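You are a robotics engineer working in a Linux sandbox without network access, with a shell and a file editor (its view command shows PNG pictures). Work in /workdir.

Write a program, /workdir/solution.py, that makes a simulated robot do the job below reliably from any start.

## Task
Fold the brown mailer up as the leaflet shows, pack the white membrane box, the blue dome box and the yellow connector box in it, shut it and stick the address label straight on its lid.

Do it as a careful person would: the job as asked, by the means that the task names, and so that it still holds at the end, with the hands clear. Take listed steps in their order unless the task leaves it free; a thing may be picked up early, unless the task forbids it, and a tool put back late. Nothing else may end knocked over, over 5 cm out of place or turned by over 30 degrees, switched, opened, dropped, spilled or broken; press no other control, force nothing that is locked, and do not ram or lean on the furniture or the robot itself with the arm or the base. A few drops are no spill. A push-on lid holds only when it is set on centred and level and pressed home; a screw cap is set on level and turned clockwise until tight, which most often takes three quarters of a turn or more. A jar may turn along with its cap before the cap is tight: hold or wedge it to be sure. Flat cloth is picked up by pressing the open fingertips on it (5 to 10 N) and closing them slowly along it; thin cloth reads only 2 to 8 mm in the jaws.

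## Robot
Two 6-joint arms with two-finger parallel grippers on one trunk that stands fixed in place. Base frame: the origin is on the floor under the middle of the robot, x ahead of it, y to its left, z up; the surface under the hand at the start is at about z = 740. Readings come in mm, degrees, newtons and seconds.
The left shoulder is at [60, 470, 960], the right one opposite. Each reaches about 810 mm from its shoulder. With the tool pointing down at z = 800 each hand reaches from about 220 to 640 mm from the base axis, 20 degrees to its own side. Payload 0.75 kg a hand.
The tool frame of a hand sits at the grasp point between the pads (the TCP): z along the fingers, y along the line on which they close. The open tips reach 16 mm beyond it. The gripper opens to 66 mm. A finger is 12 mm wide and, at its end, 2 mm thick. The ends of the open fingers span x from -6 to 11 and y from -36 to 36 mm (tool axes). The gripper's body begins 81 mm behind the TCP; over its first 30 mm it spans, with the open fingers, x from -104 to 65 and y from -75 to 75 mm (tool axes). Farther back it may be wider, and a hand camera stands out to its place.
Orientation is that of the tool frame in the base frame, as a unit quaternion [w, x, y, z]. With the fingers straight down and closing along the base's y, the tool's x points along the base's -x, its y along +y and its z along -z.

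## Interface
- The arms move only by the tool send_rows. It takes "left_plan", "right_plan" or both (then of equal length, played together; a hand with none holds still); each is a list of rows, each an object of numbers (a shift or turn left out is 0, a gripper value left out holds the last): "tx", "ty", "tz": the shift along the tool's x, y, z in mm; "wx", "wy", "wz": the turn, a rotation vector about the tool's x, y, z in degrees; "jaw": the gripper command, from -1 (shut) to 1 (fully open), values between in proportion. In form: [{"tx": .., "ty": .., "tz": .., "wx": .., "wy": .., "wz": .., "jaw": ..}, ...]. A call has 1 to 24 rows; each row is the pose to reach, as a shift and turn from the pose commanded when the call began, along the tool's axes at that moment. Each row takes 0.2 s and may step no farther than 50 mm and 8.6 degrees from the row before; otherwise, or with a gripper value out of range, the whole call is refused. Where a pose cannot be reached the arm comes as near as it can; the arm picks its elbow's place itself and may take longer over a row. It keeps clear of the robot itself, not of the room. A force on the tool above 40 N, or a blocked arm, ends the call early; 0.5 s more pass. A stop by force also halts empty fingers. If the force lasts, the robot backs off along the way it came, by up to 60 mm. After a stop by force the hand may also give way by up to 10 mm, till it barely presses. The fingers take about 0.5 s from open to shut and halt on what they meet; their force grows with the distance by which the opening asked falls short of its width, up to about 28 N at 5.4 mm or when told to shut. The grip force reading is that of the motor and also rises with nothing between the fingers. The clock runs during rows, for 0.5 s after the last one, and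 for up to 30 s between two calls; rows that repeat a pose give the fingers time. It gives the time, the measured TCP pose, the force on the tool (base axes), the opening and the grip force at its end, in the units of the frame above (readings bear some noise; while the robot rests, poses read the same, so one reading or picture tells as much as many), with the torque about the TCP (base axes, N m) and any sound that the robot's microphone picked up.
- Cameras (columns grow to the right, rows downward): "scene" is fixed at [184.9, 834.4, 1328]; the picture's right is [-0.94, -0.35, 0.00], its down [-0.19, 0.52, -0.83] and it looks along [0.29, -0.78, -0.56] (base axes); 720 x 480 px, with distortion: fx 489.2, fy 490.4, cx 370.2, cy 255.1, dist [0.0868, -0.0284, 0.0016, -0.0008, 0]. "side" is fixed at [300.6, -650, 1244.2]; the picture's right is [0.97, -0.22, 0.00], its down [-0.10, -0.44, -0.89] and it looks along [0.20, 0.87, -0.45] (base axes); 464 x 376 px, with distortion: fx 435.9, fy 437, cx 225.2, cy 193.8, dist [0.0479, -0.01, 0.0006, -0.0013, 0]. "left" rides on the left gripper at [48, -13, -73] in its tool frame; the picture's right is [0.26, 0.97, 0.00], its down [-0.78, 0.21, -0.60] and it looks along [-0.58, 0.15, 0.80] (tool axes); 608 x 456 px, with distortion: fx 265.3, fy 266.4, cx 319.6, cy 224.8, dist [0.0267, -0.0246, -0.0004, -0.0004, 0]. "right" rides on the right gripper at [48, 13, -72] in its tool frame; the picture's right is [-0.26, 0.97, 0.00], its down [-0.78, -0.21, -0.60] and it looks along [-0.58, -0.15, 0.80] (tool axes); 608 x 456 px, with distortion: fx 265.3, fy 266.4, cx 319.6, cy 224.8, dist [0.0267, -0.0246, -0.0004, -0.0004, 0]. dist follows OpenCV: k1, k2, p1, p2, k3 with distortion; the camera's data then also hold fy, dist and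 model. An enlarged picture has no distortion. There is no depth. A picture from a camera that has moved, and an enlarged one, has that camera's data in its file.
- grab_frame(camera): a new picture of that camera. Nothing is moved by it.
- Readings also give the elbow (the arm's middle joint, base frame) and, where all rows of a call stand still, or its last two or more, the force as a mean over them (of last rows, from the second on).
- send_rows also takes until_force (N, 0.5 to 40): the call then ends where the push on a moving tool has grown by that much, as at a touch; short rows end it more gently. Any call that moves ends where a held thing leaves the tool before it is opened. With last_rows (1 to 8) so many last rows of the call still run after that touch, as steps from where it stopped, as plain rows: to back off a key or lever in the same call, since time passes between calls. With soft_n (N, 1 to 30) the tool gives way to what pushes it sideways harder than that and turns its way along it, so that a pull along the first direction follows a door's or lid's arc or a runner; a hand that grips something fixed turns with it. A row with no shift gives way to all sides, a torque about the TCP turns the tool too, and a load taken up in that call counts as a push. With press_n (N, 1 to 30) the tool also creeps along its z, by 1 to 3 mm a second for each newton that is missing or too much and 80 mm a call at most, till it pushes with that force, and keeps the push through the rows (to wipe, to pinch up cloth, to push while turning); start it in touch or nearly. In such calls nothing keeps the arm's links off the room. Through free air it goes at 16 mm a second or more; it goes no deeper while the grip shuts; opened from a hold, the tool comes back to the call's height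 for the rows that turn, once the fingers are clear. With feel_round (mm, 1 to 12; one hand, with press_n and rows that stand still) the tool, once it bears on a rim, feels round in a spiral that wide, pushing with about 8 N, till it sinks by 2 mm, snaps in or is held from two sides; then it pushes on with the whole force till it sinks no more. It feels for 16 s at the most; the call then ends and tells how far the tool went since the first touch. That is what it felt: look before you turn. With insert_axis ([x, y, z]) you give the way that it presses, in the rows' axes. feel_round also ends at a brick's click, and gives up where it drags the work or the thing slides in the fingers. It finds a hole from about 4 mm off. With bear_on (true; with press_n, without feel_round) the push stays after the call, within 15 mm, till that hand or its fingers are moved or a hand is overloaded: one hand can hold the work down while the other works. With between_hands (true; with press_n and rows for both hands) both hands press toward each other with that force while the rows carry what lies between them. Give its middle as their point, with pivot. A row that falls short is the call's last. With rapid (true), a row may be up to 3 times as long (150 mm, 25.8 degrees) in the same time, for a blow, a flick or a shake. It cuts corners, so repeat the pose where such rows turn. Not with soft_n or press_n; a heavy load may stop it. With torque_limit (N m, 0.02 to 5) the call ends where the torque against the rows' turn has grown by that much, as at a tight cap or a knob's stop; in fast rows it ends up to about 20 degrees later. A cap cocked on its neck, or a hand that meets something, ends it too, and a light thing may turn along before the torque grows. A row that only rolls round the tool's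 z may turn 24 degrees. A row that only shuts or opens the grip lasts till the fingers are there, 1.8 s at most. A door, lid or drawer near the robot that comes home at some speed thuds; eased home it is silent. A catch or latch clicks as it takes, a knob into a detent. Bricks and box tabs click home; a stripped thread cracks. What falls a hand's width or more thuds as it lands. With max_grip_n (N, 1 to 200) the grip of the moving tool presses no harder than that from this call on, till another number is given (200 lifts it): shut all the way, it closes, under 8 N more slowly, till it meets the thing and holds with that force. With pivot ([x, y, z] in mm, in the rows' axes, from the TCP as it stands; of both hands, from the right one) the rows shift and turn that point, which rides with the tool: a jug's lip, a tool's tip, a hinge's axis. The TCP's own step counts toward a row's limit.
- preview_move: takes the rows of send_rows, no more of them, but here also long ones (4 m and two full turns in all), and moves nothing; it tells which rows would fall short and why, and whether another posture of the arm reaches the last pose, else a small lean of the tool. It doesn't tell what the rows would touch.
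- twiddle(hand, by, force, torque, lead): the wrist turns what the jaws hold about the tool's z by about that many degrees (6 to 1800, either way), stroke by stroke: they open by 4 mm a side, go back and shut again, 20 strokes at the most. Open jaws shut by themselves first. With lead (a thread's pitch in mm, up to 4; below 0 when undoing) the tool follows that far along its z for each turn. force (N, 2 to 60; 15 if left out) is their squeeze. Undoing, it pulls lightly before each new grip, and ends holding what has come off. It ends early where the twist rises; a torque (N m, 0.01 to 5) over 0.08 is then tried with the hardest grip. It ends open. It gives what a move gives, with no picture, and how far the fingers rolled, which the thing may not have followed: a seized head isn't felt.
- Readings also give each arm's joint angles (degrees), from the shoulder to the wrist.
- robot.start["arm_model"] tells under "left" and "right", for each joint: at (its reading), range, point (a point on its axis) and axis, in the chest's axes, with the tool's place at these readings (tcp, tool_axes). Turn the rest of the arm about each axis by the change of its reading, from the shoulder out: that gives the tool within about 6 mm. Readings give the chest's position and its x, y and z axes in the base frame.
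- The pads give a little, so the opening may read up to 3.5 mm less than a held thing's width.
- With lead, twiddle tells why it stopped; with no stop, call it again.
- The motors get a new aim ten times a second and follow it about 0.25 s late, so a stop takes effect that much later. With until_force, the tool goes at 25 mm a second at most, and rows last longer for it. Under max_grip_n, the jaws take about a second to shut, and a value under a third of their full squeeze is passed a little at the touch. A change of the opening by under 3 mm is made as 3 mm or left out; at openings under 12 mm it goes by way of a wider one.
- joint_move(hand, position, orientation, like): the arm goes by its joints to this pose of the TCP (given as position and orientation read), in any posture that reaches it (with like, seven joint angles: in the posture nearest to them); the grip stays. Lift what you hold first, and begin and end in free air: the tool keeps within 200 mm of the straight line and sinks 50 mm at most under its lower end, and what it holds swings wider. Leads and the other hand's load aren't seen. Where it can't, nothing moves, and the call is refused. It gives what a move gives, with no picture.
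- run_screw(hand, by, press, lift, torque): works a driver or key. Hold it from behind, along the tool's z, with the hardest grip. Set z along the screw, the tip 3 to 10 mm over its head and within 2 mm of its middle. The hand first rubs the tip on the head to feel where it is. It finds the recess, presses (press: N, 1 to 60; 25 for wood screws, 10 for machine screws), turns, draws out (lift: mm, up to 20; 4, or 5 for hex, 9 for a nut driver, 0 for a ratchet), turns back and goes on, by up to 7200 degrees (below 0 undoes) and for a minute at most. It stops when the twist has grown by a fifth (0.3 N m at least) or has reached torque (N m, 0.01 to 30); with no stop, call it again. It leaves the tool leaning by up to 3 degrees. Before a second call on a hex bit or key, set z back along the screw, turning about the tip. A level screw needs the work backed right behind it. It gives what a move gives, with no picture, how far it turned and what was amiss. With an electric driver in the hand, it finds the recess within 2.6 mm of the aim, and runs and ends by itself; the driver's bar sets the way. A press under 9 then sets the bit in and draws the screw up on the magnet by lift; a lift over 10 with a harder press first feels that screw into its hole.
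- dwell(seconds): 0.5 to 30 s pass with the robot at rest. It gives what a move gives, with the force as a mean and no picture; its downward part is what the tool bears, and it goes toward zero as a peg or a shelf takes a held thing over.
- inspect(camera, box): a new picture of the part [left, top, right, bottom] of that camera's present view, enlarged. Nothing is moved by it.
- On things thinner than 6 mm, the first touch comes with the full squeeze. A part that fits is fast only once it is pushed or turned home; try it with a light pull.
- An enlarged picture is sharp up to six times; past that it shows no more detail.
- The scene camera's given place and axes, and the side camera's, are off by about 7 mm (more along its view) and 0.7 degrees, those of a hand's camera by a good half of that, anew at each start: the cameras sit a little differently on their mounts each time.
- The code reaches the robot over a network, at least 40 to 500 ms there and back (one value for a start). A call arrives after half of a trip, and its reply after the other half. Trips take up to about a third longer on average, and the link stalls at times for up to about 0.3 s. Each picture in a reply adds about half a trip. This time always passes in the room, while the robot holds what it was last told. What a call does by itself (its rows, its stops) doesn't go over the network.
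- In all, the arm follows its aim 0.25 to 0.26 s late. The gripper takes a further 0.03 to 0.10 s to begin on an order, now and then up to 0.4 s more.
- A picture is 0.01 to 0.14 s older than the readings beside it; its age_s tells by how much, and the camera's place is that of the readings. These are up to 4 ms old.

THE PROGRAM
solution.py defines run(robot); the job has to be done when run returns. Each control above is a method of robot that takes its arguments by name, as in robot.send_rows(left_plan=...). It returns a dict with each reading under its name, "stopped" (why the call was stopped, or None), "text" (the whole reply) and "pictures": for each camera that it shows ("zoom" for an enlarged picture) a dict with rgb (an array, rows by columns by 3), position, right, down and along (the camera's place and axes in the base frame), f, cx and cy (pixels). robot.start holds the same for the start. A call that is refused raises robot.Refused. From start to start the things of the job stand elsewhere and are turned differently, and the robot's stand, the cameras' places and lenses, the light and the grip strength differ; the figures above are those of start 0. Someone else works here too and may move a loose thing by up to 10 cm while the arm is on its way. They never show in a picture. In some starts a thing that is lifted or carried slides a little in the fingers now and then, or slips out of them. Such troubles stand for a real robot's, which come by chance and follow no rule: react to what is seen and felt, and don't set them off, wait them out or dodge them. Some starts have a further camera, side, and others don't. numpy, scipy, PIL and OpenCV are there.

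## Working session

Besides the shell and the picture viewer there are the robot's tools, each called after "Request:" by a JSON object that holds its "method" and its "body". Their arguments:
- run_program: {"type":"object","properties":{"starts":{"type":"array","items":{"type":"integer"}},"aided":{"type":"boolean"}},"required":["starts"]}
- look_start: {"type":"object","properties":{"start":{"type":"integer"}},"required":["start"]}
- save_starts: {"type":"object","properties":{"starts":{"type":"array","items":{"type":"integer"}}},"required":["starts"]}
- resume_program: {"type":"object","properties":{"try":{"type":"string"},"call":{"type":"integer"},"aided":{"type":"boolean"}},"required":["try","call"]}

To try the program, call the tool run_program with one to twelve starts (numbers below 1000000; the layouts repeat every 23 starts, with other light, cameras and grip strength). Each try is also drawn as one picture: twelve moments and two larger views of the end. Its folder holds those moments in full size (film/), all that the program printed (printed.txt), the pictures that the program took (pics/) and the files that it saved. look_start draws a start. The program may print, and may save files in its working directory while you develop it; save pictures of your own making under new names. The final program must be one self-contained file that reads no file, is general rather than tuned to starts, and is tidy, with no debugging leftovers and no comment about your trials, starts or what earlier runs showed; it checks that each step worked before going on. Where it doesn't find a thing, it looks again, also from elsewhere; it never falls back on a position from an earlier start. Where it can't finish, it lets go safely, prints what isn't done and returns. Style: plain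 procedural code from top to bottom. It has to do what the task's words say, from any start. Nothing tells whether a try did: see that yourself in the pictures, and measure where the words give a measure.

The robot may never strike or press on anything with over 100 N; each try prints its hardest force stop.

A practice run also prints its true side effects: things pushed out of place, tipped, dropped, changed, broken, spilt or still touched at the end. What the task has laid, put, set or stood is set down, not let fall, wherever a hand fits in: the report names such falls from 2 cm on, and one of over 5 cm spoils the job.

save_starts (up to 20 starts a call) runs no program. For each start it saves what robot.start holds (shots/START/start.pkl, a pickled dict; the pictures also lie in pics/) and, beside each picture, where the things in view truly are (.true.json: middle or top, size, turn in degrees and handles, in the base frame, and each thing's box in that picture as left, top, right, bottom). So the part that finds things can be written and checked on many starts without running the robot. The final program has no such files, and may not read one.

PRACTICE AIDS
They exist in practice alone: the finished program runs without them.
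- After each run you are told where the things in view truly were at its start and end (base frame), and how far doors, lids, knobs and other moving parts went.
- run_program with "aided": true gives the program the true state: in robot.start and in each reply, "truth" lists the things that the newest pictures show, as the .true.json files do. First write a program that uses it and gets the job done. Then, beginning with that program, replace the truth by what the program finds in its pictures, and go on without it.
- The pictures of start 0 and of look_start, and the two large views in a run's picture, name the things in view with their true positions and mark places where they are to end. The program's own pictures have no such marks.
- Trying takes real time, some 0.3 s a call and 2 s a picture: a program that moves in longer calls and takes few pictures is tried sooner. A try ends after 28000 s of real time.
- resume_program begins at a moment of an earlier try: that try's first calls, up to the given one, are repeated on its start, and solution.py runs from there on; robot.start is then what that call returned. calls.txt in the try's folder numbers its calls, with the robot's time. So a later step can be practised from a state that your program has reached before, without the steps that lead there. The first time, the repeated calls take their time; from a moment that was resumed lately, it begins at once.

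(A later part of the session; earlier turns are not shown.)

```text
truly, parts that move: brown mailer right lid wing turns from 90 (shut) to 0 (open) degrees: 0 at the start, -0.1 to 172 on the way, 92.4 at the end; brown mailer lid turns from 90 (shut) to 0 (open) degrees: -0 at the start, -61.3 to 91.5 on the way, 91.5 at the end; brown mailer tuck flap turns from 90 (shut) to 0 (open) degrees: -0 at the start, -20.6 to 123.4 on the way, 88 at the end; brown mailer right back ear turns from 90 (shut) to 0 (open) degrees: 0 at the start, -72.3 to 163.3 on the way, 89.4 at the end; brown mailer back wall turns from 90 (shut) to 0 (open) degrees: -0 at the start, -0.2 to 160.6 on the way, 91.3 at the end; brown mailer left lid wing turns from 90 (shut) to 0 (open) degrees: 0 at the start, 0 to 172 on the way, 92.9 at the end; brown mailer right outer wall turns from 90 (shut) to 0 (open) degrees: -0 at the start, -0.2 to 90.5 on the way, 89.4 at the end; brown mailer right inner wall turns from 90 (shut) to 0 (open) degrees: 0 at the start, -0.1 to 110.3 on the way, 87 at the end

start 122: the program ran to its end; ended at 1059 s after 732 calls; force stops 2, the hardest at 40 N; side effects: none; picture: runs/128_start122/film.png
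truly, at the start (base frame, mm): brown mailer middle [404.0, -86.0, 741.0], turned -70.0 degrees; white membrane box middle [642.0, 214.0, 748.0], turned 91.0 degrees; brown mailer inside top [408.0, -84.0, 743.0], turned -70.0 degrees; blue dome box middle [410.0, 156.0, 748.0], turned 128.0 degrees; yellow connector box middle [365.0, 283.0, 748.0], turned 138.0 degrees; address label middle [298.0, -356.0, 815.0], turned -114.0 degrees; brown mailer right front ear middle [375.0, -214.0, 741.0], turned to -0.0 degrees (shut 90.0, open 0.0); brown mailer right outer wall middle [445.0, -196.0, 741.0], turned to -0.0 degrees (shut 90.0, open 0.0); brown mailer right wall top middle [455.0, -223.0, 741.0], turned to 0.0 degrees (shut 90.0, open 0.0); brown mailer front wall middle [336.0, -111.0, 741.0], turned to 0.0 degrees (shut 90.0, open 0.0); brown mailer right inner wall middle [464.0, -248.0, 741.0], turned to 0.0 degrees (shut 90.0, open 0.0); brown mailer right back ear middle [510.0, -165.0, 741.0], turned to 0.0 degrees (shut 90.0, open 0.0); label feeder middle [354.0, -381.0, 777.0], turned -114.0 degrees; brown mailer back wall middle [473.0, -60.0, 741.0], turned to -0.0 degrees (shut 90.0, open 0.0); brown mailer left front ear middle [299.0, -6.0, 741.0], turned to -0.0 degrees (shut 90.0, open 0.0); brown mailer right lid wing middle [575.0, -129.0, 741.0], turned to 0.0 degrees (shut 90.0, open 0.0)
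truly, at the end (base frame, mm): brown mailer middle [368.0, 101.0, 741.0], turned -78.0 degrees; white membrane box middle [363.0, 119.0, 751.0], turned 101.0 degrees; brown mailer inside top [371.0, 102.0, 743.0], turned -78.0 degrees; blue dome box middle [374.0, 93.0, 767.0], turned 11.0 degrees; yellow connector box middle [364.0, 144.0, 767.0], turned 11.0 degrees; address label middle [368.0, 76.0, 790.0], turned -80.0 degrees; label feeder middle [354.0, -381.0, 777.0], turned -114.0 degrees; brown mailer left wall top middle [348.0, 189.0, 791.0], turned to 81.1 degrees (shut 90.0, open 0.0); brown mailer left outer wall middle [348.0, 192.0, 766.0], turned to 89.5 degrees (shut 90.0, open 0.0); brown mailer left lid wing middle [351.0, 180.0, 771.0], turned to 92.9 degrees (shut 90.0, open 0.0); brown mailer left inner wall middle [349.0, 185.0, 768.0], turned to 98.0 degrees (shut 90.0, open 0.0); brown mailer left back ear middle [375.0, 195.0, 764.0], turned to 89.4 degrees (shut 90.0, open 0.0); brown mailer left front ear middle [321.0, 183.0, 765.0], turned to 89.4 degrees (shut 90.0, open 0.0); brown mailer lid middle [368.0, 101.0, 788.0], turned to 91.5 degrees (shut 90.0, open 0.0); brown mailer back wall middle [414.0, 111.0, 766.0], turned to 91.3 degrees (shut 90.0, open 0.0); brown mailer front wall middle [320.0, 91.0, 766.0], turned to 89.2 degrees (shut 90.0, open 0.0)
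truly, parts that move: brown mailer right front ear turns from 90 (shut) to 0 (open) degrees: -0 at the start, -0 to 157.2 on the way, 89.4 at the end; brown mailer right outer wall turns from 90 (shut) to 0 (open) degrees: -0 at the start, -0.2 to 90.5 on the way, 89.5 at the end; brown mailer right wall top turns from 90 (shut) to 0 (open) degrees: 0 at the start, -2.3 to 95.2 on the way, 82.2 at the end; brown mailer front wall turns from 90 (shut) to 0 (open) degrees: 0 at the start, 0 to 90 on the way, 89.2 at the end; brown mailer right inner wall turns from 90 (shut) to 0 (open) degrees: 0 at the start, 0 to 109.9 on the way, 96.9 at the end; brown mailer right back ear turns from 90 (shut) to 0 (open) degrees: 0 at the start, -70.9 to 161.6 on the way, 89.4 at the end; brown mailer back wall turns from 90 (shut) to 0 (open) degrees: -0 at the start, -0.1 to 160.2 on the way, 91.3 at the end; brown mailer left front ear turns from 90 (shut) to 0 (open) degrees: -0 at the start, -0 to 152.4 on the way, 89.4 at the end

start 123: the program ran to its end; ended at 1021 s after 678 calls; force stops 2, the hardest at 40 N; side effects: none; picture: runs/128_start123/film.png
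truly, at the start (base frame, mm): brown mailer middle [361.0, 104.0, 741.0], turned -113.0 degrees; white membrane box middle [523.0, 271.0, 748.0], turned 93.0 degrees; brown mailer inside top [364.0, 103.0, 743.0], turned -113.0 degrees; blue dome box middle [382.0, 392.0, 748.0], turned 98.0 degrees; yellow connector box middle [232.0, 252.0, 748.0], turned -128.0 degrees; address label middle [423.0, -205.0, 815.0], turned -67.0 degrees; brown mailer right outer wall middle [315.0, -4.0, 741.0], turned to -0.0 degrees (shut 90.0, open 0.0); brown mailer right wall top middle [304.0, -30.0, 741.0], turned to 0.0 degrees (shut 90.0, open 0.0); brown mailer right front ear middle [252.0, 30.0, 741.0], turned to -0.0 degrees (shut 90.0, open 0.0); brown mailer right inner wall middle [294.0, -55.0, 741.0], turned to 0.0 degrees (shut 90.0, open 0.0); brown mailer right back ear middle [384.0, -25.0, 741.0], turned to 0.0 degrees (shut 90.0, open 0.0); brown mailer front wall middle [293.0, 133.0, 741.0], turned to 0.0 degrees (shut 90.0, open 0.0); brown mailer back wall middle [428.0, 76.0, 741.0], turned to -0.0 degrees (shut 90.0, open 0.0); brown mailer left inner wall middle [427.0, 264.0, 741.0], turned to 0.0 degrees (shut 90.0, open 0.0); brown mailer right lid wing middle [456.0, -43.0, 741.0], turned to 0.0 degrees (shut 90.0, open 0.0); brown mailer left wall top middle [417.0, 239.0, 741.0], turned to 0.0 degrees (shut 90.0, open 0.0)
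truly, at the end (base frame, mm): brown mailer middle [359.0, 103.0, 741.0], turned -80.0 degrees; white membrane box middle [355.0, 125.0, 751.0], turned 100.0 degrees; brown mailer inside top [363.0, 103.0, 743.0], turned -80.0 degrees; blue dome box middle [369.0, 98.0, 767.0], turned 10.0 degrees; yellow connector box middle [358.0, 148.0, 767.0], turned -170.0 degrees; address label middle [365.0, 81.0, 790.0], turned -79.0 degrees; brown mailer left wall top middle [343.0, 191.0, 791.0], turned to 84.7 degrees (shut 90.0, open 0.0); brown mailer left outer wall middle [342.0, 195.0, 766.0], turned to 89.4 degrees (shut 90.0, open 0.0); brown mailer left lid wing middle [345.0, 183.0, 771.0], turned to 90.4 degrees (shut 90.0, open 0.0); brown mailer left inner wall middle [344.0, 188.0, 767.0], turned to 94.5 degrees (shut 90.0, open 0.0); brown mailer left back ear middle [370.0, 196.0, 764.0], turned to 89.4 degrees (shut 90.0, open 0.0); brown mailer left front ear middle [315.0, 186.0, 765.0], turned to 89.4 degrees (shut 90.0, open 0.0); label feeder middle [479.0, -181.0, 777.0], turned -67.0 degrees; brown mailer lid middle [360.0, 103.0, 788.0], turned to 91.5 degrees (shut 90.0, open 0.0); brown mailer back wall middle [406.0, 111.0, 766.0], turned to 91.3 degrees (shut 90.0, open 0.0); brown mailer front wall middle [311.0, 94.0, 766.0], turned to 89.2 degrees (shut 90.0, open 0.0)
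truly, parts that move: brown mailer right outer wall turns from 90 (shut) to 0 (open) degrees: -0 at the start, -0.2 to 90.5 on the way, 89.4 at the end; brown mailer right wall top turns from 90 (shut) to 0 (open) degrees: 0 at the start, -2.7 to 92.7 on the way, 84.9 at the end; brown mailer right front ear turns from 90 (shut) to 0 (open) degrees: -0 at the start, -0 to 161.7 on the way, 89.4 at the end; brown mailer right inner wall turns from 90 (shut) to 0 (open) degrees: 0 at the start, 0 to 109.7 on the way, 94.2 at the end; brown mailer right back ear turns from 90 (shut) to 0 (open) degrees: 0 at the start, -67.3 to 165.7 on the way, 89.4 at the end; brown mailer front wall turns from 90 (shut) to 0 (open) degrees: 0 at the start, 0 to 89.9 on the way, 89.2 at the end; brown mailer back wall turns from 90 (shut) to 0 (open) degrees: -0 at the start, -0.1 to 159.1 on the way, 91.3 at the end; brown mailer left inner wall turns from 90 (shut) to 0 (open) degrees: 0 at the start, 0 to 110 on the way, 94.5 at the end

start 126: the program ran to its end; ended at 1097 s after 773 calls; force stops 2, the hardest at 40 N; side effects: none; picture: runs/128_start126/film.png
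truly, at the start (base frame, mm): brown mailer middle [421.0, 10.0, 741.0], turned -59.0 degrees; white membrane box middle [360.0, 336.0, 748.0], turned -84.0 degrees; brown mailer inside top [424.0, 12.0, 743.0], turned -59.0 degrees; blue dome box middle [440.0, 219.0, 748.0], turned 169.0 degrees; yellow connector box middle [545.0, 272.0, 748.0], turned 69.0 degrees; address label middle [586.0, -211.0, 815.0], turned -129.0 degrees; brown mailer left back ear middle [426.0, 142.0, 741.0], turned to 0.0 degrees (shut 90.0, open 0.0); brown mailer left lid wing middle [495.0, 169.0, 741.0], turned to 0.0 degrees (shut 90.0, open 0.0); brown mailer left inner wall middle [333.0, 159.0, 741.0], turned to 0.0 degrees (shut 90.0, open 0.0); brown mailer left wall top middle [347.0, 136.0, 741.0], turned to -0.0 degrees (shut 90.0, open 0.0); brown mailer left outer wall middle [361.0, 112.0, 741.0], turned to -0.0 degrees (shut 90.0, open 0.0); brown mailer front wall middle [358.0, -27.0, 741.0], turned to 0.0 degrees (shut 90.0, open 0.0); brown mailer left front ear middle [303.0, 69.0, 741.0], turned to -0.0 degrees (shut 90.0, open 0.0); brown mailer lid middle [545.0, 83.0, 741.0], turned to -0.0 degrees (shut 90.0, open 0.0); brown mailer back wall middle [484.0, 47.0, 741.0], turned to -0.0 degrees (shut 90.0, open 0.0); brown mailer tuck flap middle [604.0, 118.0, 741.0], turned to -0.0 degrees (shut 90.0, open 0.0)
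truly, at the end (base frame, mm): brown mailer middle [371.0, 107.0, 741.0], turned -78.0 degrees; white membrane box middle [368.0, 127.0, 751.0], turned -79.0 degrees; brown mailer inside top [375.0, 108.0, 743.0], turned -78.0 degrees; blue dome box middle [380.0, 99.0, 767.0], turned 11.0 degrees; yellow connector box middle [368.0, 149.0, 767.0], turned 12.0 degrees; address label middle [577.0, -174.0, 740.0], turned -128.0 degrees; brown mailer left wall top middle [352.0, 195.0, 791.0], turned to 80.7 degrees (shut 90.0, open 0.0); brown mailer left outer wall middle [352.0, 198.0, 766.0], turned to 89.5 degrees (shut 90.0, open 0.0); brown mailer left lid wing middle [355.0, 186.0, 771.0], turned to 92.8 degrees (shut 90.0, open 0.0); brown mailer left inner wall middle [353.0, 191.0, 768.0], turned to 98.3 degrees (shut 90.0, open 0.0); brown mailer left back ear middle [379.0, 201.0, 764.0], turned to 89.4 degrees (shut 90.0, open 0.0); brown mailer left front ear middle [325.0, 189.0, 765.0], turned to 89.4 degrees (shut 90.0, open 0.0); brown mailer lid middle [371.0, 107.0, 788.0], turned to 91.4 degrees (shut 90.0, open 0.0); brown mailer back wall middle [418.0, 117.0, 766.0], turned to 91.4 degrees (shut 90.0, open 0.0); brown mailer front wall middle [323.0, 97.0, 766.0], turned to 89.1 degrees (shut 90.0, open 0.0); brown mailer tuck flap middle [326.0, 97.0, 765.0], turned to 88.1 degrees (shut 90.0, open 0.0)
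truly, parts that move: brown mailer left back ear turns from 90 (shut) to 0 (open) degrees: 0 at the start, -37.9 to 163.4 on the way, 89.4 at the end; brown mailer left lid wing turns from 90 (shut) to 0 (open) degrees: 0 at the start, 0 to 172 on the way, 92.8 at the end; brown mailer left inner wall turns from 90 (shut) to 0 (open) degrees: 0 at the start, -0.1 to 109.6 on the way, 98.3 at the end; brown mailer left wall top turns from 90 (shut) to 0 (open) degrees: -0 at the start, -3.4 to 97.9 on the way, 80.7 at the end; brown mailer left outer wall turns from 90 (shut) to 0 (open) degrees: -0 at the start, -0.2 to 90.5 on the way, 89.5 at the end; brown mailer front wall turns from 90 (shut) to 0 (open) degrees: 0 at the start, 0 to 90.1 on the way, 89.1 at the end; brown mailer left front ear turns from 90 (shut) to 0 (open) degrees: -0 at the start, -0 to 157.2 on the way, 89.4 at the end; brown mailer lid turns from 90 (shut) to 0 (open) degrees: -0 at the start, -63.3 to 91.4 on the way, 91.4 at the end
Gave up: the label is nowhere to be seen. Not done: lay the label on the lid, press it on

start 129: the program ran to its end; ended at 877 s after 691 calls; force stops 0; side effects: none; picture: runs/128_start129/film.png
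truly, at the start (base frame, mm): brown mailer middle [382.0, 21.0, 741.0], turned -98.0 degrees; white membrane box middle [571.0, 288.0, 748.0], turned 22.0 degrees; brown mailer inside top [386.0, 20.0, 743.0], turned -98.0 degrees; blue dome box middle [337.0, 240.0, 748.0], turned 162.0 degrees; yellow connector box middle [431.0, 267.0, 748.0], turned 77.0 degrees; address label middle [390.0, -336.0, 815.0], turned -106.0 degrees; brown mailer right outer wall middle [367.0, -96.0, 741.0], turned to -0.0 degrees (shut 90.0, open 0.0); brown mailer right wall top middle [363.0, -124.0, 741.0], turned to 0.0 degrees (shut 90.0, open 0.0); brown mailer right front ear middle [297.0, -79.0, 741.0], turned to -0.0 degrees (shut 90.0, open 0.0); brown mailer right inner wall middle [359.0, -151.0, 741.0], turned to 0.0 degrees (shut 90.0, open 0.0); brown mailer right back ear middle [438.0, -99.0, 741.0], turned to 0.0 degrees (shut 90.0, open 0.0); brown mailer front wall middle [310.0, 30.0, 741.0], turned to 0.0 degrees (shut 90.0, open 0.0); brown mailer back wall middle [455.0, 11.0, 741.0], turned to -0.0 degrees (shut 90.0, open 0.0); brown mailer right lid wing middle [513.0, -97.0, 741.0], turned to 0.0 degrees (shut 90.0, open 0.0); brown mailer left inner wall middle [406.0, 192.0, 741.0], turned to 0.0 degrees (shut 90.0, open 0.0); brown mailer left wall top middle [402.0, 165.0, 741.0], turned to 0.0 degrees (shut 90.0, open 0.0)
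truly, at the end (base frame, mm): brown mailer middle [373.0, 104.0, 741.0], turned -79.0 degrees; white membrane box middle [369.0, 123.0, 751.0], turned -79.0 degrees; brown mailer inside top [377.0, 105.0, 743.0], turned -79.0 degrees; blue dome box middle [381.0, 98.0, 767.0], turned 10.0 degrees; yellow connector box middle [370.0, 147.0, 767.0], turned 11.0 degrees; address label middle [376.0, 82.0, 790.0], turned -79.0 degrees; brown mailer left wall top middle [355.0, 193.0, 791.0], turned to 84.2 degrees (shut 90.0, open 0.0); label feeder middle [448.0, -352.0, 777.0], turned -106.0 degrees; brown mailer left outer wall middle [354.0, 196.0, 766.0], turned to 89.4 degrees (shut 90.0, open 0.0); brown mailer left lid wing middle [357.0, 184.0, 771.0], turned to 91.5 degrees (shut 90.0, open 0.0); brown mailer left inner wall middle [356.0, 189.0, 767.0], turned to 95.0 degrees (shut 90.0, open 0.0); brown mailer left back ear middle [382.0, 198.0, 764.0], turned to 89.4 degrees (shut 90.0, open 0.0); brown mailer left front ear middle [327.0, 187.0, 765.0], turned to 89.4 degrees (shut 90.0, open 0.0); brown mailer lid middle [373.0, 104.0, 788.0], turned to 91.4 degrees (shut 90.0, open 0.0); brown mailer back wall middle [420.0, 114.0, 766.0], turned to 91.4 degrees (shut 90.0, open 0.0); brown mailer front wall middle [325.0, 95.0, 766.0], turned to 89.1 degrees (shut 90.0, open 0.0)
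truly, parts that move: brown mailer right outer wall turns from 90 (shut) to 0 (open) degrees: -0 at the start, -0.6 to 90.5 on the way, 89.5 at the end; brown mailer right wall top turns from 90 (shut) to 0 (open) degrees: 0 at the start, -2.4 to 94.3 on the way, 79.6 at the end; brown mailer right front ear turns from 90 (shut) to 0 (open) degrees: -0 at the start, -0 to 152.6 on the way, 89.4 at the end; brown mailer right inner wall turns from 90 (shut) to 0 (open) degrees: 0 at the start, 0 to 110.3 on the way, 99.5 at the end; brown mailer right back ear turns from 90 (shut) to 0 (open) degrees: 0 at the start, -68.6 to 166.7 on the way, 89.4 at the end; brown mailer front wall turns from 90 (shut) to 0 (open) degrees: 0 at the start, 0 to 90.1 on the way, 89.1 at the end; brown mailer back wall turns from 90 (shut) to 0 (open) degrees: -0 at the start, -0.3 to 159.5 on the way, 91.4 at the end; brown mailer right lid wing turns from 90 (shut) to 0 (open) degrees: 0 at the start, -1.1 to 172 on the way, 92.5 at the end

start 130: the program ran to its end; ended at 1328 s after 813 calls; force stops 3, the hardest at 40 N; side effects: none; picture: runs/128_start130/film.png
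truly, at the start (base frame, mm): brown mailer middle [420.0, 46.0, 741.0], turned -19.0 degrees; white membrane box middle [610.0, 255.0, 748.0], turned -54.0 degrees; brown mailer inside top [421.0, 50.0, 743.0], turned -19.0 degrees; blue dome box middle [304.0, 238.0, 748.0], turned -105.0 degrees; yellow connector box middle [470.0, 370.0, 748.0], turned 154.0 degrees; address label middle [297.0, -246.0, 815.0], turned -121.0 degrees; brown mailer left lid wing middle [372.0, 215.0, 741.0], turned to 0.0 degrees (shut 90.0, open 0.0); brown mailer left front ear middle [292.0, 13.0, 741.0], turned to -0.0 degrees (shut 90.0, open 0.0); brown mailer front wall middle [397.0, -23.0, 741.0], turned to 0.0 degrees (shut 90.0, open 0.0); brown mailer tuck flap middle [488.0, 247.0, 741.0], turned to -0.0 degrees (shut 90.0, open 0.0); brown mailer left back ear middle [338.0, 149.0, 741.0], turned to 0.0 degrees (shut 90.0, open 0.0); brown mailer left outer wall middle [308.0, 84.0, 741.0], turned to -0.0 degrees (shut 90.0, open 0.0); brown mailer left wall top middle [282.0, 93.0, 741.0], turned to -0.0 degrees (shut 90.0, open 0.0); brown mailer lid middle [466.0, 183.0, 741.0], turned to -0.0 degrees (shut 90.0, open 0.0); brown mailer left inner wall middle [256.0, 101.0, 741.0], turned to -0.0 degrees (shut 90.0, open 0.0); brown mailer back wall middle [443.0, 115.0, 741.0], turned to -0.0 degrees (shut 90.0, open 0.0)
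truly, at the end (base frame, mm): brown mailer middle [371.0, 101.0, 741.0], turned -81.0 degrees; white membrane box middle [367.0, 119.0, 751.0], turned -81.0 degrees; brown mailer inside top [375.0, 102.0, 743.0], turned -81.0 degrees; blue dome box middle [375.0, 93.0, 767.0], turned -172.0 degrees; yellow connector box middle [370.0, 144.0, 767.0], turned 9.0 degrees; address label middle [371.0, 75.0, 790.0], turned -83.0 degrees; label feeder middle [349.0, -278.0, 777.0], turned -121.0 degrees; brown mailer left wall top middle [356.0, 190.0, 791.0], turned to 84.5 degrees (shut 90.0, open 0.0); brown mailer left outer wall middle [356.0, 194.0, 766.0], turned to 89.4 degrees (shut 90.0, open 0.0); brown mailer left lid wing middle [358.0, 182.0, 771.0], turned to 90.9 degrees (shut 90.0, open 0.0); brown mailer left inner wall middle [357.0, 187.0, 767.0], turned to 94.6 degrees (shut 90.0, open 0.0); brown mailer left front ear middle [329.0, 186.0, 765.0], turned to 89.4 degrees (shut 90.0, open 0.0); brown mailer left back ear middle [383.0, 195.0, 764.0], turned to 89.4 degrees (shut 90.0, open 0.0); brown mailer lid middle [371.0, 101.0, 788.0], turned to 91.5 degrees (shut 90.0, open 0.0); brown mailer back wall middle [418.0, 109.0, 766.0], turned to 91.3 degrees (shut 90.0, open 0.0); brown mailer front wall middle [322.0, 94.0, 766.0], turned to 89.2 degrees (shut 90.0, open 0.0)
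truly, parts that move: brown mailer left lid wing turns from 90 (shut) to 0 (open) degrees: 0 at the start, 0 to 172 on the way, 90.9 at the end; brown mailer left front ear turns from 90 (shut) to 0 (open) degrees: -0 at the start, -0 to 154.7 on the way, 89.4 at the end; brown mailer front wall turns from 90 (shut) to 0 (open) degrees: 0 at the start, 0 to 90.4 on the way, 89.2 at the end; brown mailer tuck flap turns from 90 (shut) to 0 (open) degrees: -0 at the start, -21.1 to 124.6 on the way, 88 at the end; brown mailer left back ear turns from 90 (shut) to 0 (open) degrees: 0 at the start, -37.8 to 165 on the way, 89.4 at the end; brown mailer left outer wall turns from 90 (shut) to 0 (open) degrees: -0 at the start, -0.5 to 90.5 on the way, 89.4 at the end; brown mailer left wall top turns from 90 (shut) to 0 (open) degrees: -0 at the start, -2.5 to 95.1 on the way, 84.5 at the end; brown mailer lid turns from 90 (shut) to 0 (open) degrees: -0 at the start, -62 to 91.5 on the way, 91.5 at the end

start 133: the program ran to its end; ended at 985 s after 741 calls; force stops 1, the hardest at 40 N; side effects: none; picture: runs/128_start133/film.png
truly, at the start (base frame, mm): brown mailer middle [399.0, -23.0, 741.0], turned -111.0 degrees; white membrane box middle [474.0, 304.0, 748.0], turned 34.0 degrees; brown mailer inside top [402.0, -24.0, 743.0], turned -111.0 degrees; blue dome box middle [606.0, 303.0, 748.0], turned -61.0 degrees; yellow connector box middle [591.0, 102.0, 748.0], turned -124.0 degrees; address label middle [392.0, -356.0, 815.0], turned -75.0 degrees; brown mailer left front ear middle [371.0, 106.0, 741.0], turned to -0.0 degrees (shut 90.0, open 0.0); brown mailer left inner wall middle [460.0, 138.0, 741.0], turned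 to 0.0 degrees (shut 90.0, open 0.0); brown mailer left wall top middle [451.0, 113.0, 741.0], turned to 0.0 degrees (shut 90.0, open 0.0); brown mailer left outer wall middle [441.0, 87.0, 741.0], turned to -0.0 degrees (shut 90.0, open 0.0); brown mailer right wall top middle [347.0, -159.0, 741.0], turned to 0.0 degrees (shut 90.0, open 0.0); brown mailer right outer wall middle [356.0, -133.0, 741.0], turned to -0.0 degrees (shut 90.0, open 0.0); brown mailer right inner wall middle [337.0, -185.0, 741.0], turned to 0.0 degrees (shut 90.0, open 0.0); brown mailer right front ear middle [292.0, -101.0, 741.0], turned to -0.0 degrees (shut 90.0, open 0.0); brown mailer right back ear middle [426.0, -152.0, 741.0], turned to 0.0 degrees (shut 90.0, open 0.0); brown mailer front wall middle [331.0, 3.0, 741.0], turned to 0.0 degrees (shut 90.0, open 0.0)
truly, at the end (base frame, mm): brown mailer middle [367.0, 107.0, 741.0], turned -79.0 degrees; white membrane box middle [362.0, 125.0, 751.0], turned -79.0 degrees; brown mailer inside top [371.0, 108.0, 743.0], turned -79.0 degrees; blue dome box middle [375.0, 96.0, 767.0], turned -170.0 degrees; yellow connector box middle [365.0, 148.0, 767.0], turned -170.0 degrees; address label middle [372.0, 84.0, 790.0], turned -79.0 degrees; brown mailer left wall top middle [349.0, 196.0, 791.0], turned to 81.5 degrees (shut 90.0, open 0.0); label feeder middle [451.0, -341.0, 777.0], turned -75.0 degrees; brown mailer left outer wall middle [349.0, 199.0, 766.0], turned to 89.5 degrees (shut 90.0, open 0.0); brown mailer left lid wing middle [352.0, 187.0, 771.0], turned to 91.9 degrees (shut 90.0, open 0.0); brown mailer left inner wall middle [350.0, 192.0, 768.0], turned to 97.6 degrees (shut 90.0, open 0.0); brown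 mailer left back ear middle [376.0, 201.0, 764.0], turned to 89.4 degrees (shut 90.0, open 0.0); brown mailer left front ear middle [322.0, 190.0, 765.0], turned to 89.4 degrees (shut 90.0, open 0.0); brown mailer lid middle [367.0, 107.0, 788.0], turned to 91.5 degrees (shut 90.0, open 0.0); brown mailer back wall middle [414.0, 116.0, 766.0], turned to 91.3 degrees (shut 90.0, open 0.0); brown mailer front wall middle [319.0, 98.0, 766.0], turned to 89.2 degrees (shut 90.0, open 0.0)
truly, parts that move: brown mailer left front ear turns from 90 (shut) to 0 (open) degrees: -0 at the start, -0 to 152.8 on the way, 89.4 at the end; brown mailer left inner wall turns from 90 (shut) to 0 (open) degrees: 0 at the start, -0.3 to 110.1 on the way, 97.6 at the end; brown mailer left wall top turns from 90 (shut) to 0 (open) degrees: 0 at the start, -2.6 to 91.7 on the way, 81.5 at the end; brown mailer left outer wall turns from 90 (shut) to 0 (open) degrees: -0 at the start, -0.2 to 90.5 on the way, 89.5 at the end; brown mailer right wall top turns from 90 (shut) to 0 (open) degrees: 0 at the start, -3.6 to 94.2 on the way, 81.6 at the end; brown mailer right outer wall turns from 90 (shut) to 0 (open) degrees: -0 at the start, -0.4 to 90.5 on the way, 89.5 at the end; brown mailer right inner wall turns from 90 (shut) to 0 (open) degrees: 0 at the start, 0 to 110.7 on the way, 97.5 at the end; brown mailer right front ear turns from 90 (shut) to 0 (open) degrees: -0 at the start, -0 to 158.4 on the way, 89.4 at the end

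start 135: the program ran to its end; ended at 972 s after 691 calls; force stops 1, the hardest at 40 N; side effects: none; picture: runs/128_start135/film.png
truly, at the start (base frame, mm): brown mailer middle [457.0, 0.0, 741.0], turned 56.0 degrees; white membrane box middle [482.0, 308.0, 748.0], turned -120.0 degrees; brown mailer inside top [454.0, 2.0, 743.0], turned 56.0 degrees; blue dome box middle [343.0, 379.0, 748.0], turned -104.0 degrees; yellow connector box middle [640.0, 222.0, 748.0], turned -173.0 degrees; address label middle [359.0, -267.0, 815.0], turned -77.0 degrees; brown mailer left back ear middle [335.0, -51.0, 741.0], turned to 0.0 degrees (shut 90.0, open 0.0); brown mailer left lid wing middle [281.0, 0.0, 741.0], turned to 0.0 degrees (shut 90.0, open 0.0); brown mailer left inner wall middle [359.0, -143.0, 741.0], turned to 0.0 degrees (shut 90.0, open 0.0); brown mailer left wall top middle [374.0, -121.0, 741.0], turned to 0.0 degrees (shut 90.0, open 0.0); brown mailer left outer wall middle [390.0, -98.0, 741.0], turned to -0.0 degrees (shut 90.0, open 0.0); brown mailer back wall middle [397.0, 41.0, 741.0], turned to -0.0 degrees (shut 90.0, open 0.0); brown mailer lid middle [338.0, 81.0, 741.0], turned to -0.0 degrees (shut 90.0, open 0.0); label feeder middle [418.0, -254.0, 777.0], turned -77.0 degrees; brown mailer left front ear middle [453.0, -132.0, 741.0], turned to -0.0 degrees (shut 90.0, open 0.0); brown mailer right lid wing middle [394.0, 164.0, 741.0], turned to 0.0 degrees (shut 90.0, open 0.0)
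truly, at the end (base frame, mm): brown mailer middle [370.0, 98.0, 741.0], turned -80.0 degrees; white membrane box middle [366.0, 116.0, 751.0], turned -80.0 degrees; brown mailer inside top [374.0, 98.0, 743.0], turned -80.0 degrees; blue dome box middle [378.0, 90.0, 767.0], turned -170.0 degrees; yellow connector box middle [368.0, 140.0, 767.0], turned 10.0 degrees; address label middle [371.0, 75.0, 790.0], turned -80.0 degrees; brown mailer left wall top middle [354.0, 186.0, 791.0], turned to 84.3 degrees (shut 90.0, open 0.0); label feeder middle [418.0, -254.0, 777.0], turned -77.0 degrees; brown mailer left outer wall middle [353.0, 190.0, 766.0], turned to 89.4 degrees (shut 90.0, open 0.0); brown mailer left lid wing middle [356.0, 178.0, 771.0], turned to 90.0 degrees (shut 90.0, open 0.0); brown mailer left inner wall middle [355.0, 183.0, 767.0], turned to 94.9 degrees (shut 90.0, open 0.0); brown mailer left back ear middle [381.0, 191.0, 764.0], turned to 89.4 degrees (shut 90.0, open 0.0); brown mailer left front ear middle [326.0, 181.0, 765.0], turned to 89.4 degrees (shut 90.0, open 0.0); brown mailer lid middle [371.0, 98.0, 788.0], turned to 91.5 degrees (shut 90.0, open 0.0); brown mailer back wall middle [417.0, 106.0, 766.0], turned to 91.3 degrees (shut 90.0, open 0.0); brown mailer front wall middle [322.0, 89.0, 766.0], turned to 89.2 degrees (shut 90.0, open 0.0)
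truly, parts that move: brown mailer left back ear turns from 90 (shut) to 0 (open) degrees: 0 at the start, -35.8 to 165.8 on the way, 89.4 at the end; brown mailer left lid wing turns from 90 (shut) to 0 (open) degrees: 0 at the start, -0.1 to 172 on the way, 90 at the end; brown mailer left inner wall turns from 90 (shut) to 0 (open) degrees: 0 at the start, 0 to 110 on the way, 94.9 at the end; brown mailer left wall top turns from 90 (shut) to 0 (open) degrees: 0 at the start, -2.2 to 96.9 on the way, 84.3 at the end; brown mailer left outer wall turns from 90 (shut) to 0 (open) degrees: -0 at the start, -0.5 to 90.5 on the way, 89.4 at the end; brown mailer back wall turns from 90 (shut) to 0 (open) degrees: -0 at the start, -0.1 to 159.4 on the way, 91.3 at the end; brown mailer lid turns from 90 (shut) to 0 (open) degrees: -0 at the start, -62 to 91.5 on the way, 91.5 at the end; brown mailer left front ear turns from 90 (shut) to 0 (open) degrees: -0 at the start, -0 to 154.8 on the way, 89.4 at the end

start 137: the program ran to its end; ended at 962 s after 730 calls; force stops 0; side effects: none; picture: runs/128_start137/film.png
truly, at the start (base frame, mm): brown mailer middle [410.0, 44.0, 741.0], turned -104.0 degrees; white membrane box middle [599.0, 173.0, 748.0], turned -39.0 degrees; brown mailer inside top [413.0, 43.0, 743.0], turned -104.0 degrees; blue dome box middle [551.0, 281.0, 748.0], turned 0.0 degrees; yellow connector box middle [419.0, 321.0, 748.0], turned -159.0 degrees; address label middle [585.0, -257.0, 815.0], turned -83.0 degrees; brown mailer right wall top middle [375.0, -98.0, 741.0], turned to 0.0 degrees (shut 90.0, open 0.0); brown mailer right inner wall middle [369.0, -124.0, 741.0], turned to 0.0 degrees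 (shut 90.0, open 0.0); brown mailer right outer wall middle [382.0, -71.0, 741.0], turned to -0.0 degrees (shut 90.0, open 0.0); brown mailer right front ear middle [314.0, -47.0, 741.0], turned to -0.0 degrees (shut 90.0, open 0.0); brown mailer left front ear middle [366.0, 168.0, 741.0], turned to -0.0 degrees (shut 90.0, open 0.0); brown mailer left inner wall middle [450.0, 212.0, 741.0], turned to 0.0 degrees (shut 90.0, open 0.0); brown mailer left wall top middle [444.0, 185.0, 741.0], turned to 0.0 degrees (shut 90.0, open 0.0); brown mailer right back ear middle [453.0, -81.0, 741.0], turned to 0.0 degrees (shut 90.0, open 0.0); brown mailer left outer wall middle [437.0, 158.0, 741.0], turned to -0.0 degrees (shut 90.0, open 0.0); brown mailer front wall middle [339.0, 61.0, 741.0], turned to 0.0 degrees (shut 90.0, open 0.0)
truly, at the end (base frame, mm): brown mailer middle [369.0, 105.0, 741.0], turned -77.0 degrees; white membrane box middle [365.0, 124.0, 751.0], turned -77.0 degrees; brown mailer inside top [373.0, 105.0, 743.0], turned -77.0 degrees; blue dome box middle [375.0, 98.0, 767.0], turned -168.0 degrees; yellow connector box middle [366.0, 147.0, 767.0], turned 12.0 degrees; address label middle [374.0, 81.0, 790.0], turned -79.0 degrees; brown mailer left wall top middle [349.0, 193.0, 791.0], turned to 84.5 degrees (shut 90.0, open 0.0); brown mailer left outer wall middle [349.0, 196.0, 766.0], turned to 89.4 degrees (shut 90.0, open 0.0); brown mailer left lid wing middle [352.0, 184.0, 771.0], turned to 91.6 degrees (shut 90.0, open 0.0); brown mailer left inner wall middle [350.0, 189.0, 767.0], turned to 94.6 degrees (shut 90.0, open 0.0); brown mailer left back ear middle [376.0, 199.0, 764.0], turned to 89.4 degrees (shut 90.0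, open 0.0); brown mailer left front ear middle [322.0, 186.0, 765.0], turned to 89.4 degrees (shut 90.0, open 0.0); brown mailer lid middle [370.0, 105.0, 788.0], turned to 91.5 degrees (shut 90.0, open 0.0); brown mailer back wall middle [416.0, 115.0, 766.0], turned to 91.3 degrees (shut 90.0, open 0.0); brown mailer front wall middle [322.0, 94.0, 766.0], turned to 89.2 degrees (shut 90.0, open 0.0); brown mailer tuck flap middle [325.0, 94.0, 765.0], turned to 88.0 degrees (shut 90.0, open 0.0)
truly, parts that move: brown mailer right wall top turns from 90 (shut) to 0 (open) degrees: 0 at the start, -4.8 to 95 on the way, 80.1 at the end; brown mailer right inner wall turns from 90 (shut) to 0 (open) degrees: 0 at the start, 0 to 111.3 on the way, 98.9 at the end; brown mailer right outer wall turns from 90 (shut) to 0 (open) degrees: -0 at the start, -0.2 to 90.5 on the way, 89.5 at the end; brown mailer right front ear turns from 90 (shut) to 0 (open) degrees: -0 at the start, -0 to 159.6 on the way, 89.4 at the end; brown mailer left front ear turns from 90 (shut) to 0 (open) degrees: -0 at the start, -0 to 152.9 on the way, 89.4 at the end; brown mailer left inner wall turns from 90 (shut) to 0 (open) degrees: 0 at the start, -0.4 to 110.9 on the way, 94.6 at the end; brown mailer left wall top turns from 90 (shut) to 0 (open) degrees: 0 at the start, -2.5 to 97.3 on the way, 84.5 at the end; brown mailer right back ear turns from 90 (shut) to 0 (open) degrees: 0 at the start, -67.4 to 163.8 on the way, 89.4 at the end

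start 138: the program ran to its end; ended at 844 s after 679 calls; force stops 0; side effects: none; picture: runs/128_start138/film.png
truly, at the start (base frame, mm): brown mailer middle [393.0, 148.0, 741.0], turned -76.0 degrees; white membrane box middle [458.0, 446.0, 748.0], turned -32.0 degrees; brown mailer inside top [397.0, 149.0, 743.0], turned -76.0 degrees; blue dome box middle [581.0, 359.0, 748.0], turned 99.0 degrees; yellow connector box middle [654.0, 327.0, 748.0], turned 177.0 degrees; address label middle [510.0, -199.0, 815.0], turned -97.0 degrees; brown mailer right front ear middle [350.0, 23.0, 741.0], turned to -0.0 degrees (shut 90.0, open 0.0); brown mailer left inner wall middle [352.0, 316.0, 741.0], turned to 0.0 degrees (shut 90.0, open 0.0); brown mailer left wall top middle [358.0, 289.0, 741.0], turned to 0.0 degrees (shut 90.0, open 0.0); brown mailer left outer wall middle [365.0, 262.0, 741.0], turned to -0.0 degrees (shut 90.0, open 0.0); brown mailer left front ear middle [297.0, 238.0, 741.0], turned to -0.0 degrees (shut 90.0, open 0.0); brown mailer right outer wall middle [421.0, 33.0, 741.0], turned to -0.0 degrees (shut 90.0, open 0.0); brown mailer right wall top middle [428.0, 6.0, 741.0], turned to 0.0 degrees (shut 90.0, open 0.0); brown mailer left back ear middle [436.0, 272.0, 741.0], turned to 0.0 degrees (shut 90.0, open 0.0); brown mailer right inner wall middle [435.0, -20.0, 741.0], turned to 0.0 degrees (shut 90.0, open 0.0); brown mailer front wall middle [323.0, 130.0, 741.0], turned to 0.0 degrees (shut 90.0, open 0.0)
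truly, at the end (base frame, mm): brown mailer middle [365.0, 97.0, 741.0], turned -81.0 degrees; white membrane box middle [361.0, 119.0, 751.0], turned -81.0 degrees; brown mailer inside top [369.0, 98.0, 743.0], turned -81.0 degrees; blue dome box middle [374.0, 92.0, 767.0], turned 9.0 degrees; yellow connector box middle [365.0, 141.0, 767.0], turned 9.0 degrees; address label middle [368.0, 75.0, 790.0], turned -79.0 degrees; brown mailer left wall top middle [350.0, 186.0, 791.0], turned to 83.6 degrees (shut 90.0, open 0.0); brown mailer left outer wall middle [350.0, 189.0, 766.0], turned to 89.4 degrees (shut 90.0, open 0.0); brown mailer left lid wing middle [352.0, 178.0, 771.0], turned to 89.2 degrees (shut 90.0, open 0.0); brown mailer left inner wall middle [351.0, 182.0, 768.0], turned to 95.5 degrees (shut 90.0, open 0.0); brown mailer left front ear middle [323.0, 181.0, 765.0], turned to 89.4 degrees (shut 90.0, open 0.0); brown mailer left back ear middle [377.0, 190.0, 764.0], turned to 89.4 degrees (shut 90.0, open 0.0); brown mailer lid middle [366.0, 97.0, 788.0], turned to 91.5 degrees (shut 90.0, open 0.0); brown mailer back wall middle [413.0, 105.0, 766.0], turned to 91.3 degrees (shut 90.0, open 0.0); brown mailer front wall middle [317.0, 89.0, 766.0], turned to 89.2 degrees (shut 90.0, open 0.0); brown mailer tuck flap middle [320.0, 89.0, 765.0], turned to 88.0 degrees (shut 90.0, open 0.0)
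truly, parts that move: brown mailer right front ear turns from 90 (shut) to 0 (open) degrees: -0 at the start, -0 to 153 on the way, 89.4 at the end; brown mailer left inner wall turns from 90 (shut) to 0 (open) degrees: 0 at the start, -0.2 to 108.9 on the way, 95.5 at the end; brown mailer left wall top turns from 90 (shut) to 0 (open) degrees: 0 at the start, -2.3 to 97.3 on the way, 83.6 at the end; brown mailer left outer wall turns from 90 (shut) to 0 (open) degrees: -0 at the start, -0.2 to 90.5 on the way, 89.4 at the end; brown mailer left front ear turns from 90 (shut) to 0 (open) degrees: -0 at the start, -0 to 155.1 on the way, 89.4 at the end; brown mailer right outer wall turns from 90 (shut) to 0 (open) degrees: -0 at the start, -0.2 to 90.5 on the way, 89.5 at the end; brown mailer right wall top turns from 90 (shut) to 0 (open) degrees: 0 at the start, -5 to 96.6 on the way, 82.2 at the end; brown mailer left back ear turns from 90 (shut) to 0 (open) degrees: 0 at the start, -35.6 to 164.5 on the way, 89.4 at the end
```

```bash
cd /workdir; cmp solution.py main.py && echo same; grep -n "print(\|open(\|import " solution.py; cat runs/128_start*/printed.txt; python3 - <<'E'
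import glob,cv2,numpy as np
ims=[]
for st in (116,118,121,122,123,126,129,130,133,135,137,138):
    f=sorted(glob.glob(f'/workdir/runs/128_start{st}/pics/*_left.png'))[-1]
    if st==126: f=sorted(glob.glob(f'/workdir/runs/128_start{st}/film/*.png'))[-1]
    i=cv2.resize(cv2.imread(f),(345,259),interpolation=cv2.INTER_AREA); cv2.putText(i,f'{st}',(3,250),0,.6,(0,255,255),2); ims.append(i)
F=sorted(glob.glob('/workdir/runs/128_start126/pics/*.png')); n=[int(f.split('/')[-1].split('_')[0]) for f in F]
k=[k for k in range(1,len(F)-4) if n[k]>600 and 'right' in F[k] and 'right' in F[k-1] and 9<n[k+1]-n[k]<18][0]
for f in (F[k],F[k+1],F[k+2],F[k+6]):
    i=cv2.resize(cv2.imread(f),(345,259),interpolation=cv2.INTER_AREA); cv2.putText(i,'126 '+f.split('/')[-1],(3,250),0,.5,(0,255,255),1); ims.append(i)
cv2.imwrite('/workdir/tmp/a.png',np.vstack([np.hstack(ims[i:i+4]) for i in range(0,16,4)]))
E
```

```text
same
7:import itertools
8:import re
9:from contextlib import suppress
11:import cv2
12:import numpy as np
13:from scipy.spatial.transform import Rotation
868:    return distance_from(~S['bare'] + sum(footprint(other) for other in (MAILER, *BOXES) if other != name))
871:def footprint(name):
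914:    return footprint(name)[around(ROOM, 228)].any() or p[1] < ROOM[1, 3] + 100 or not handy(p, 7)
941:    S['bare'] = bare | (distance_from(sum(footprint(name) for name in (MAILER, *BOXES))) < 24)
1780:            print(f'Gave up: {trouble}. Not done:', ', '.join(what for what, *_ in STEPS[number:]))
Gave up: the label is nowhere to be seen. Not done: lay the label on the lid, press it on
```

View /workdir/tmp/a.png

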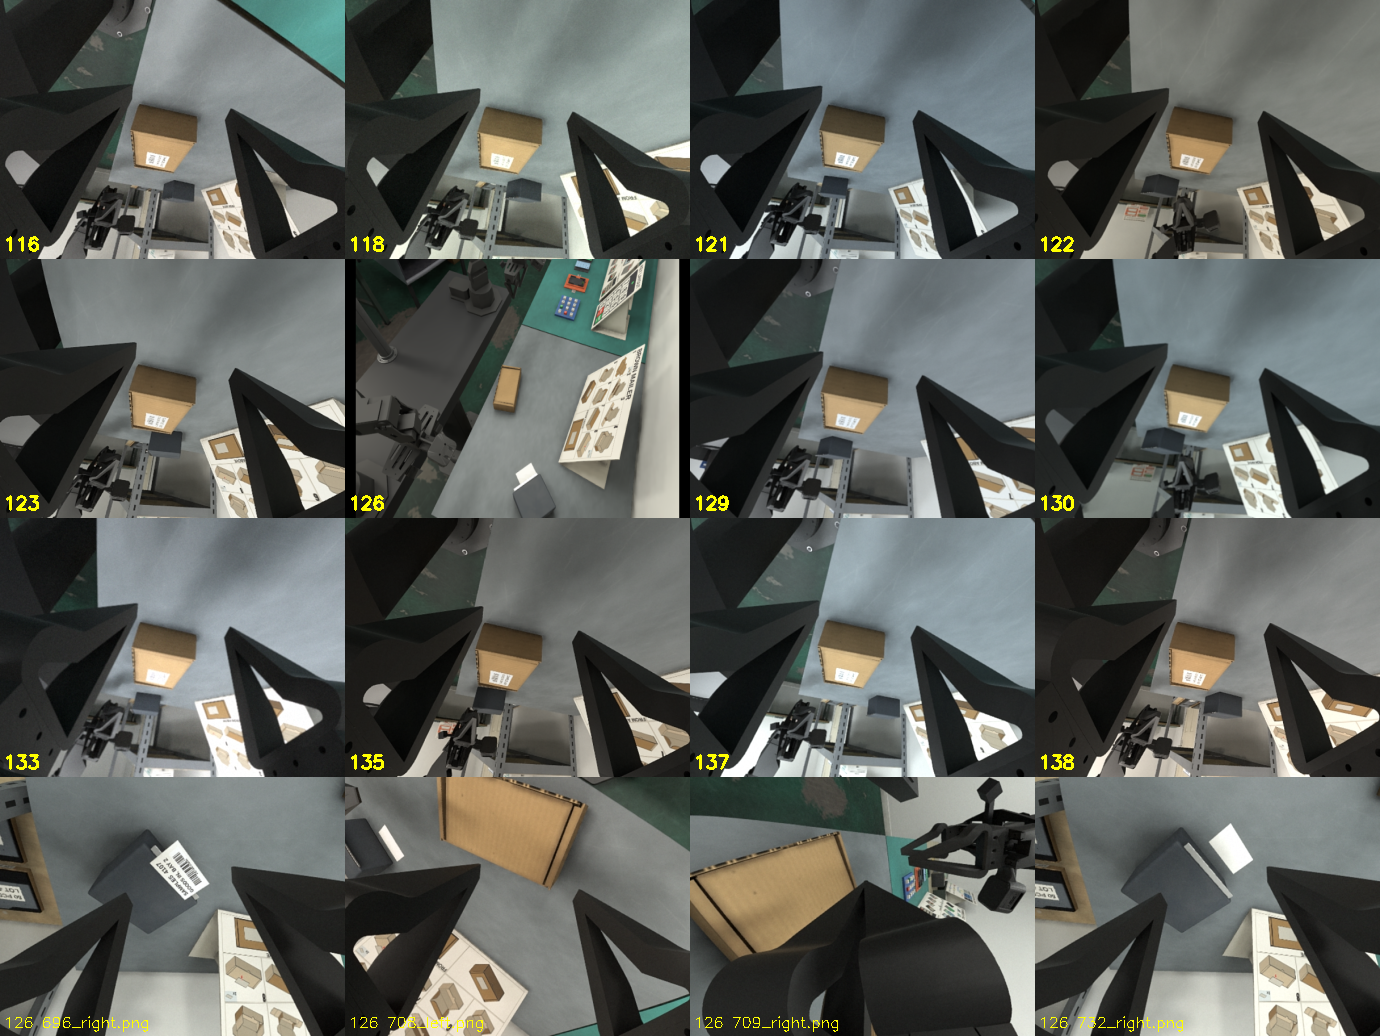

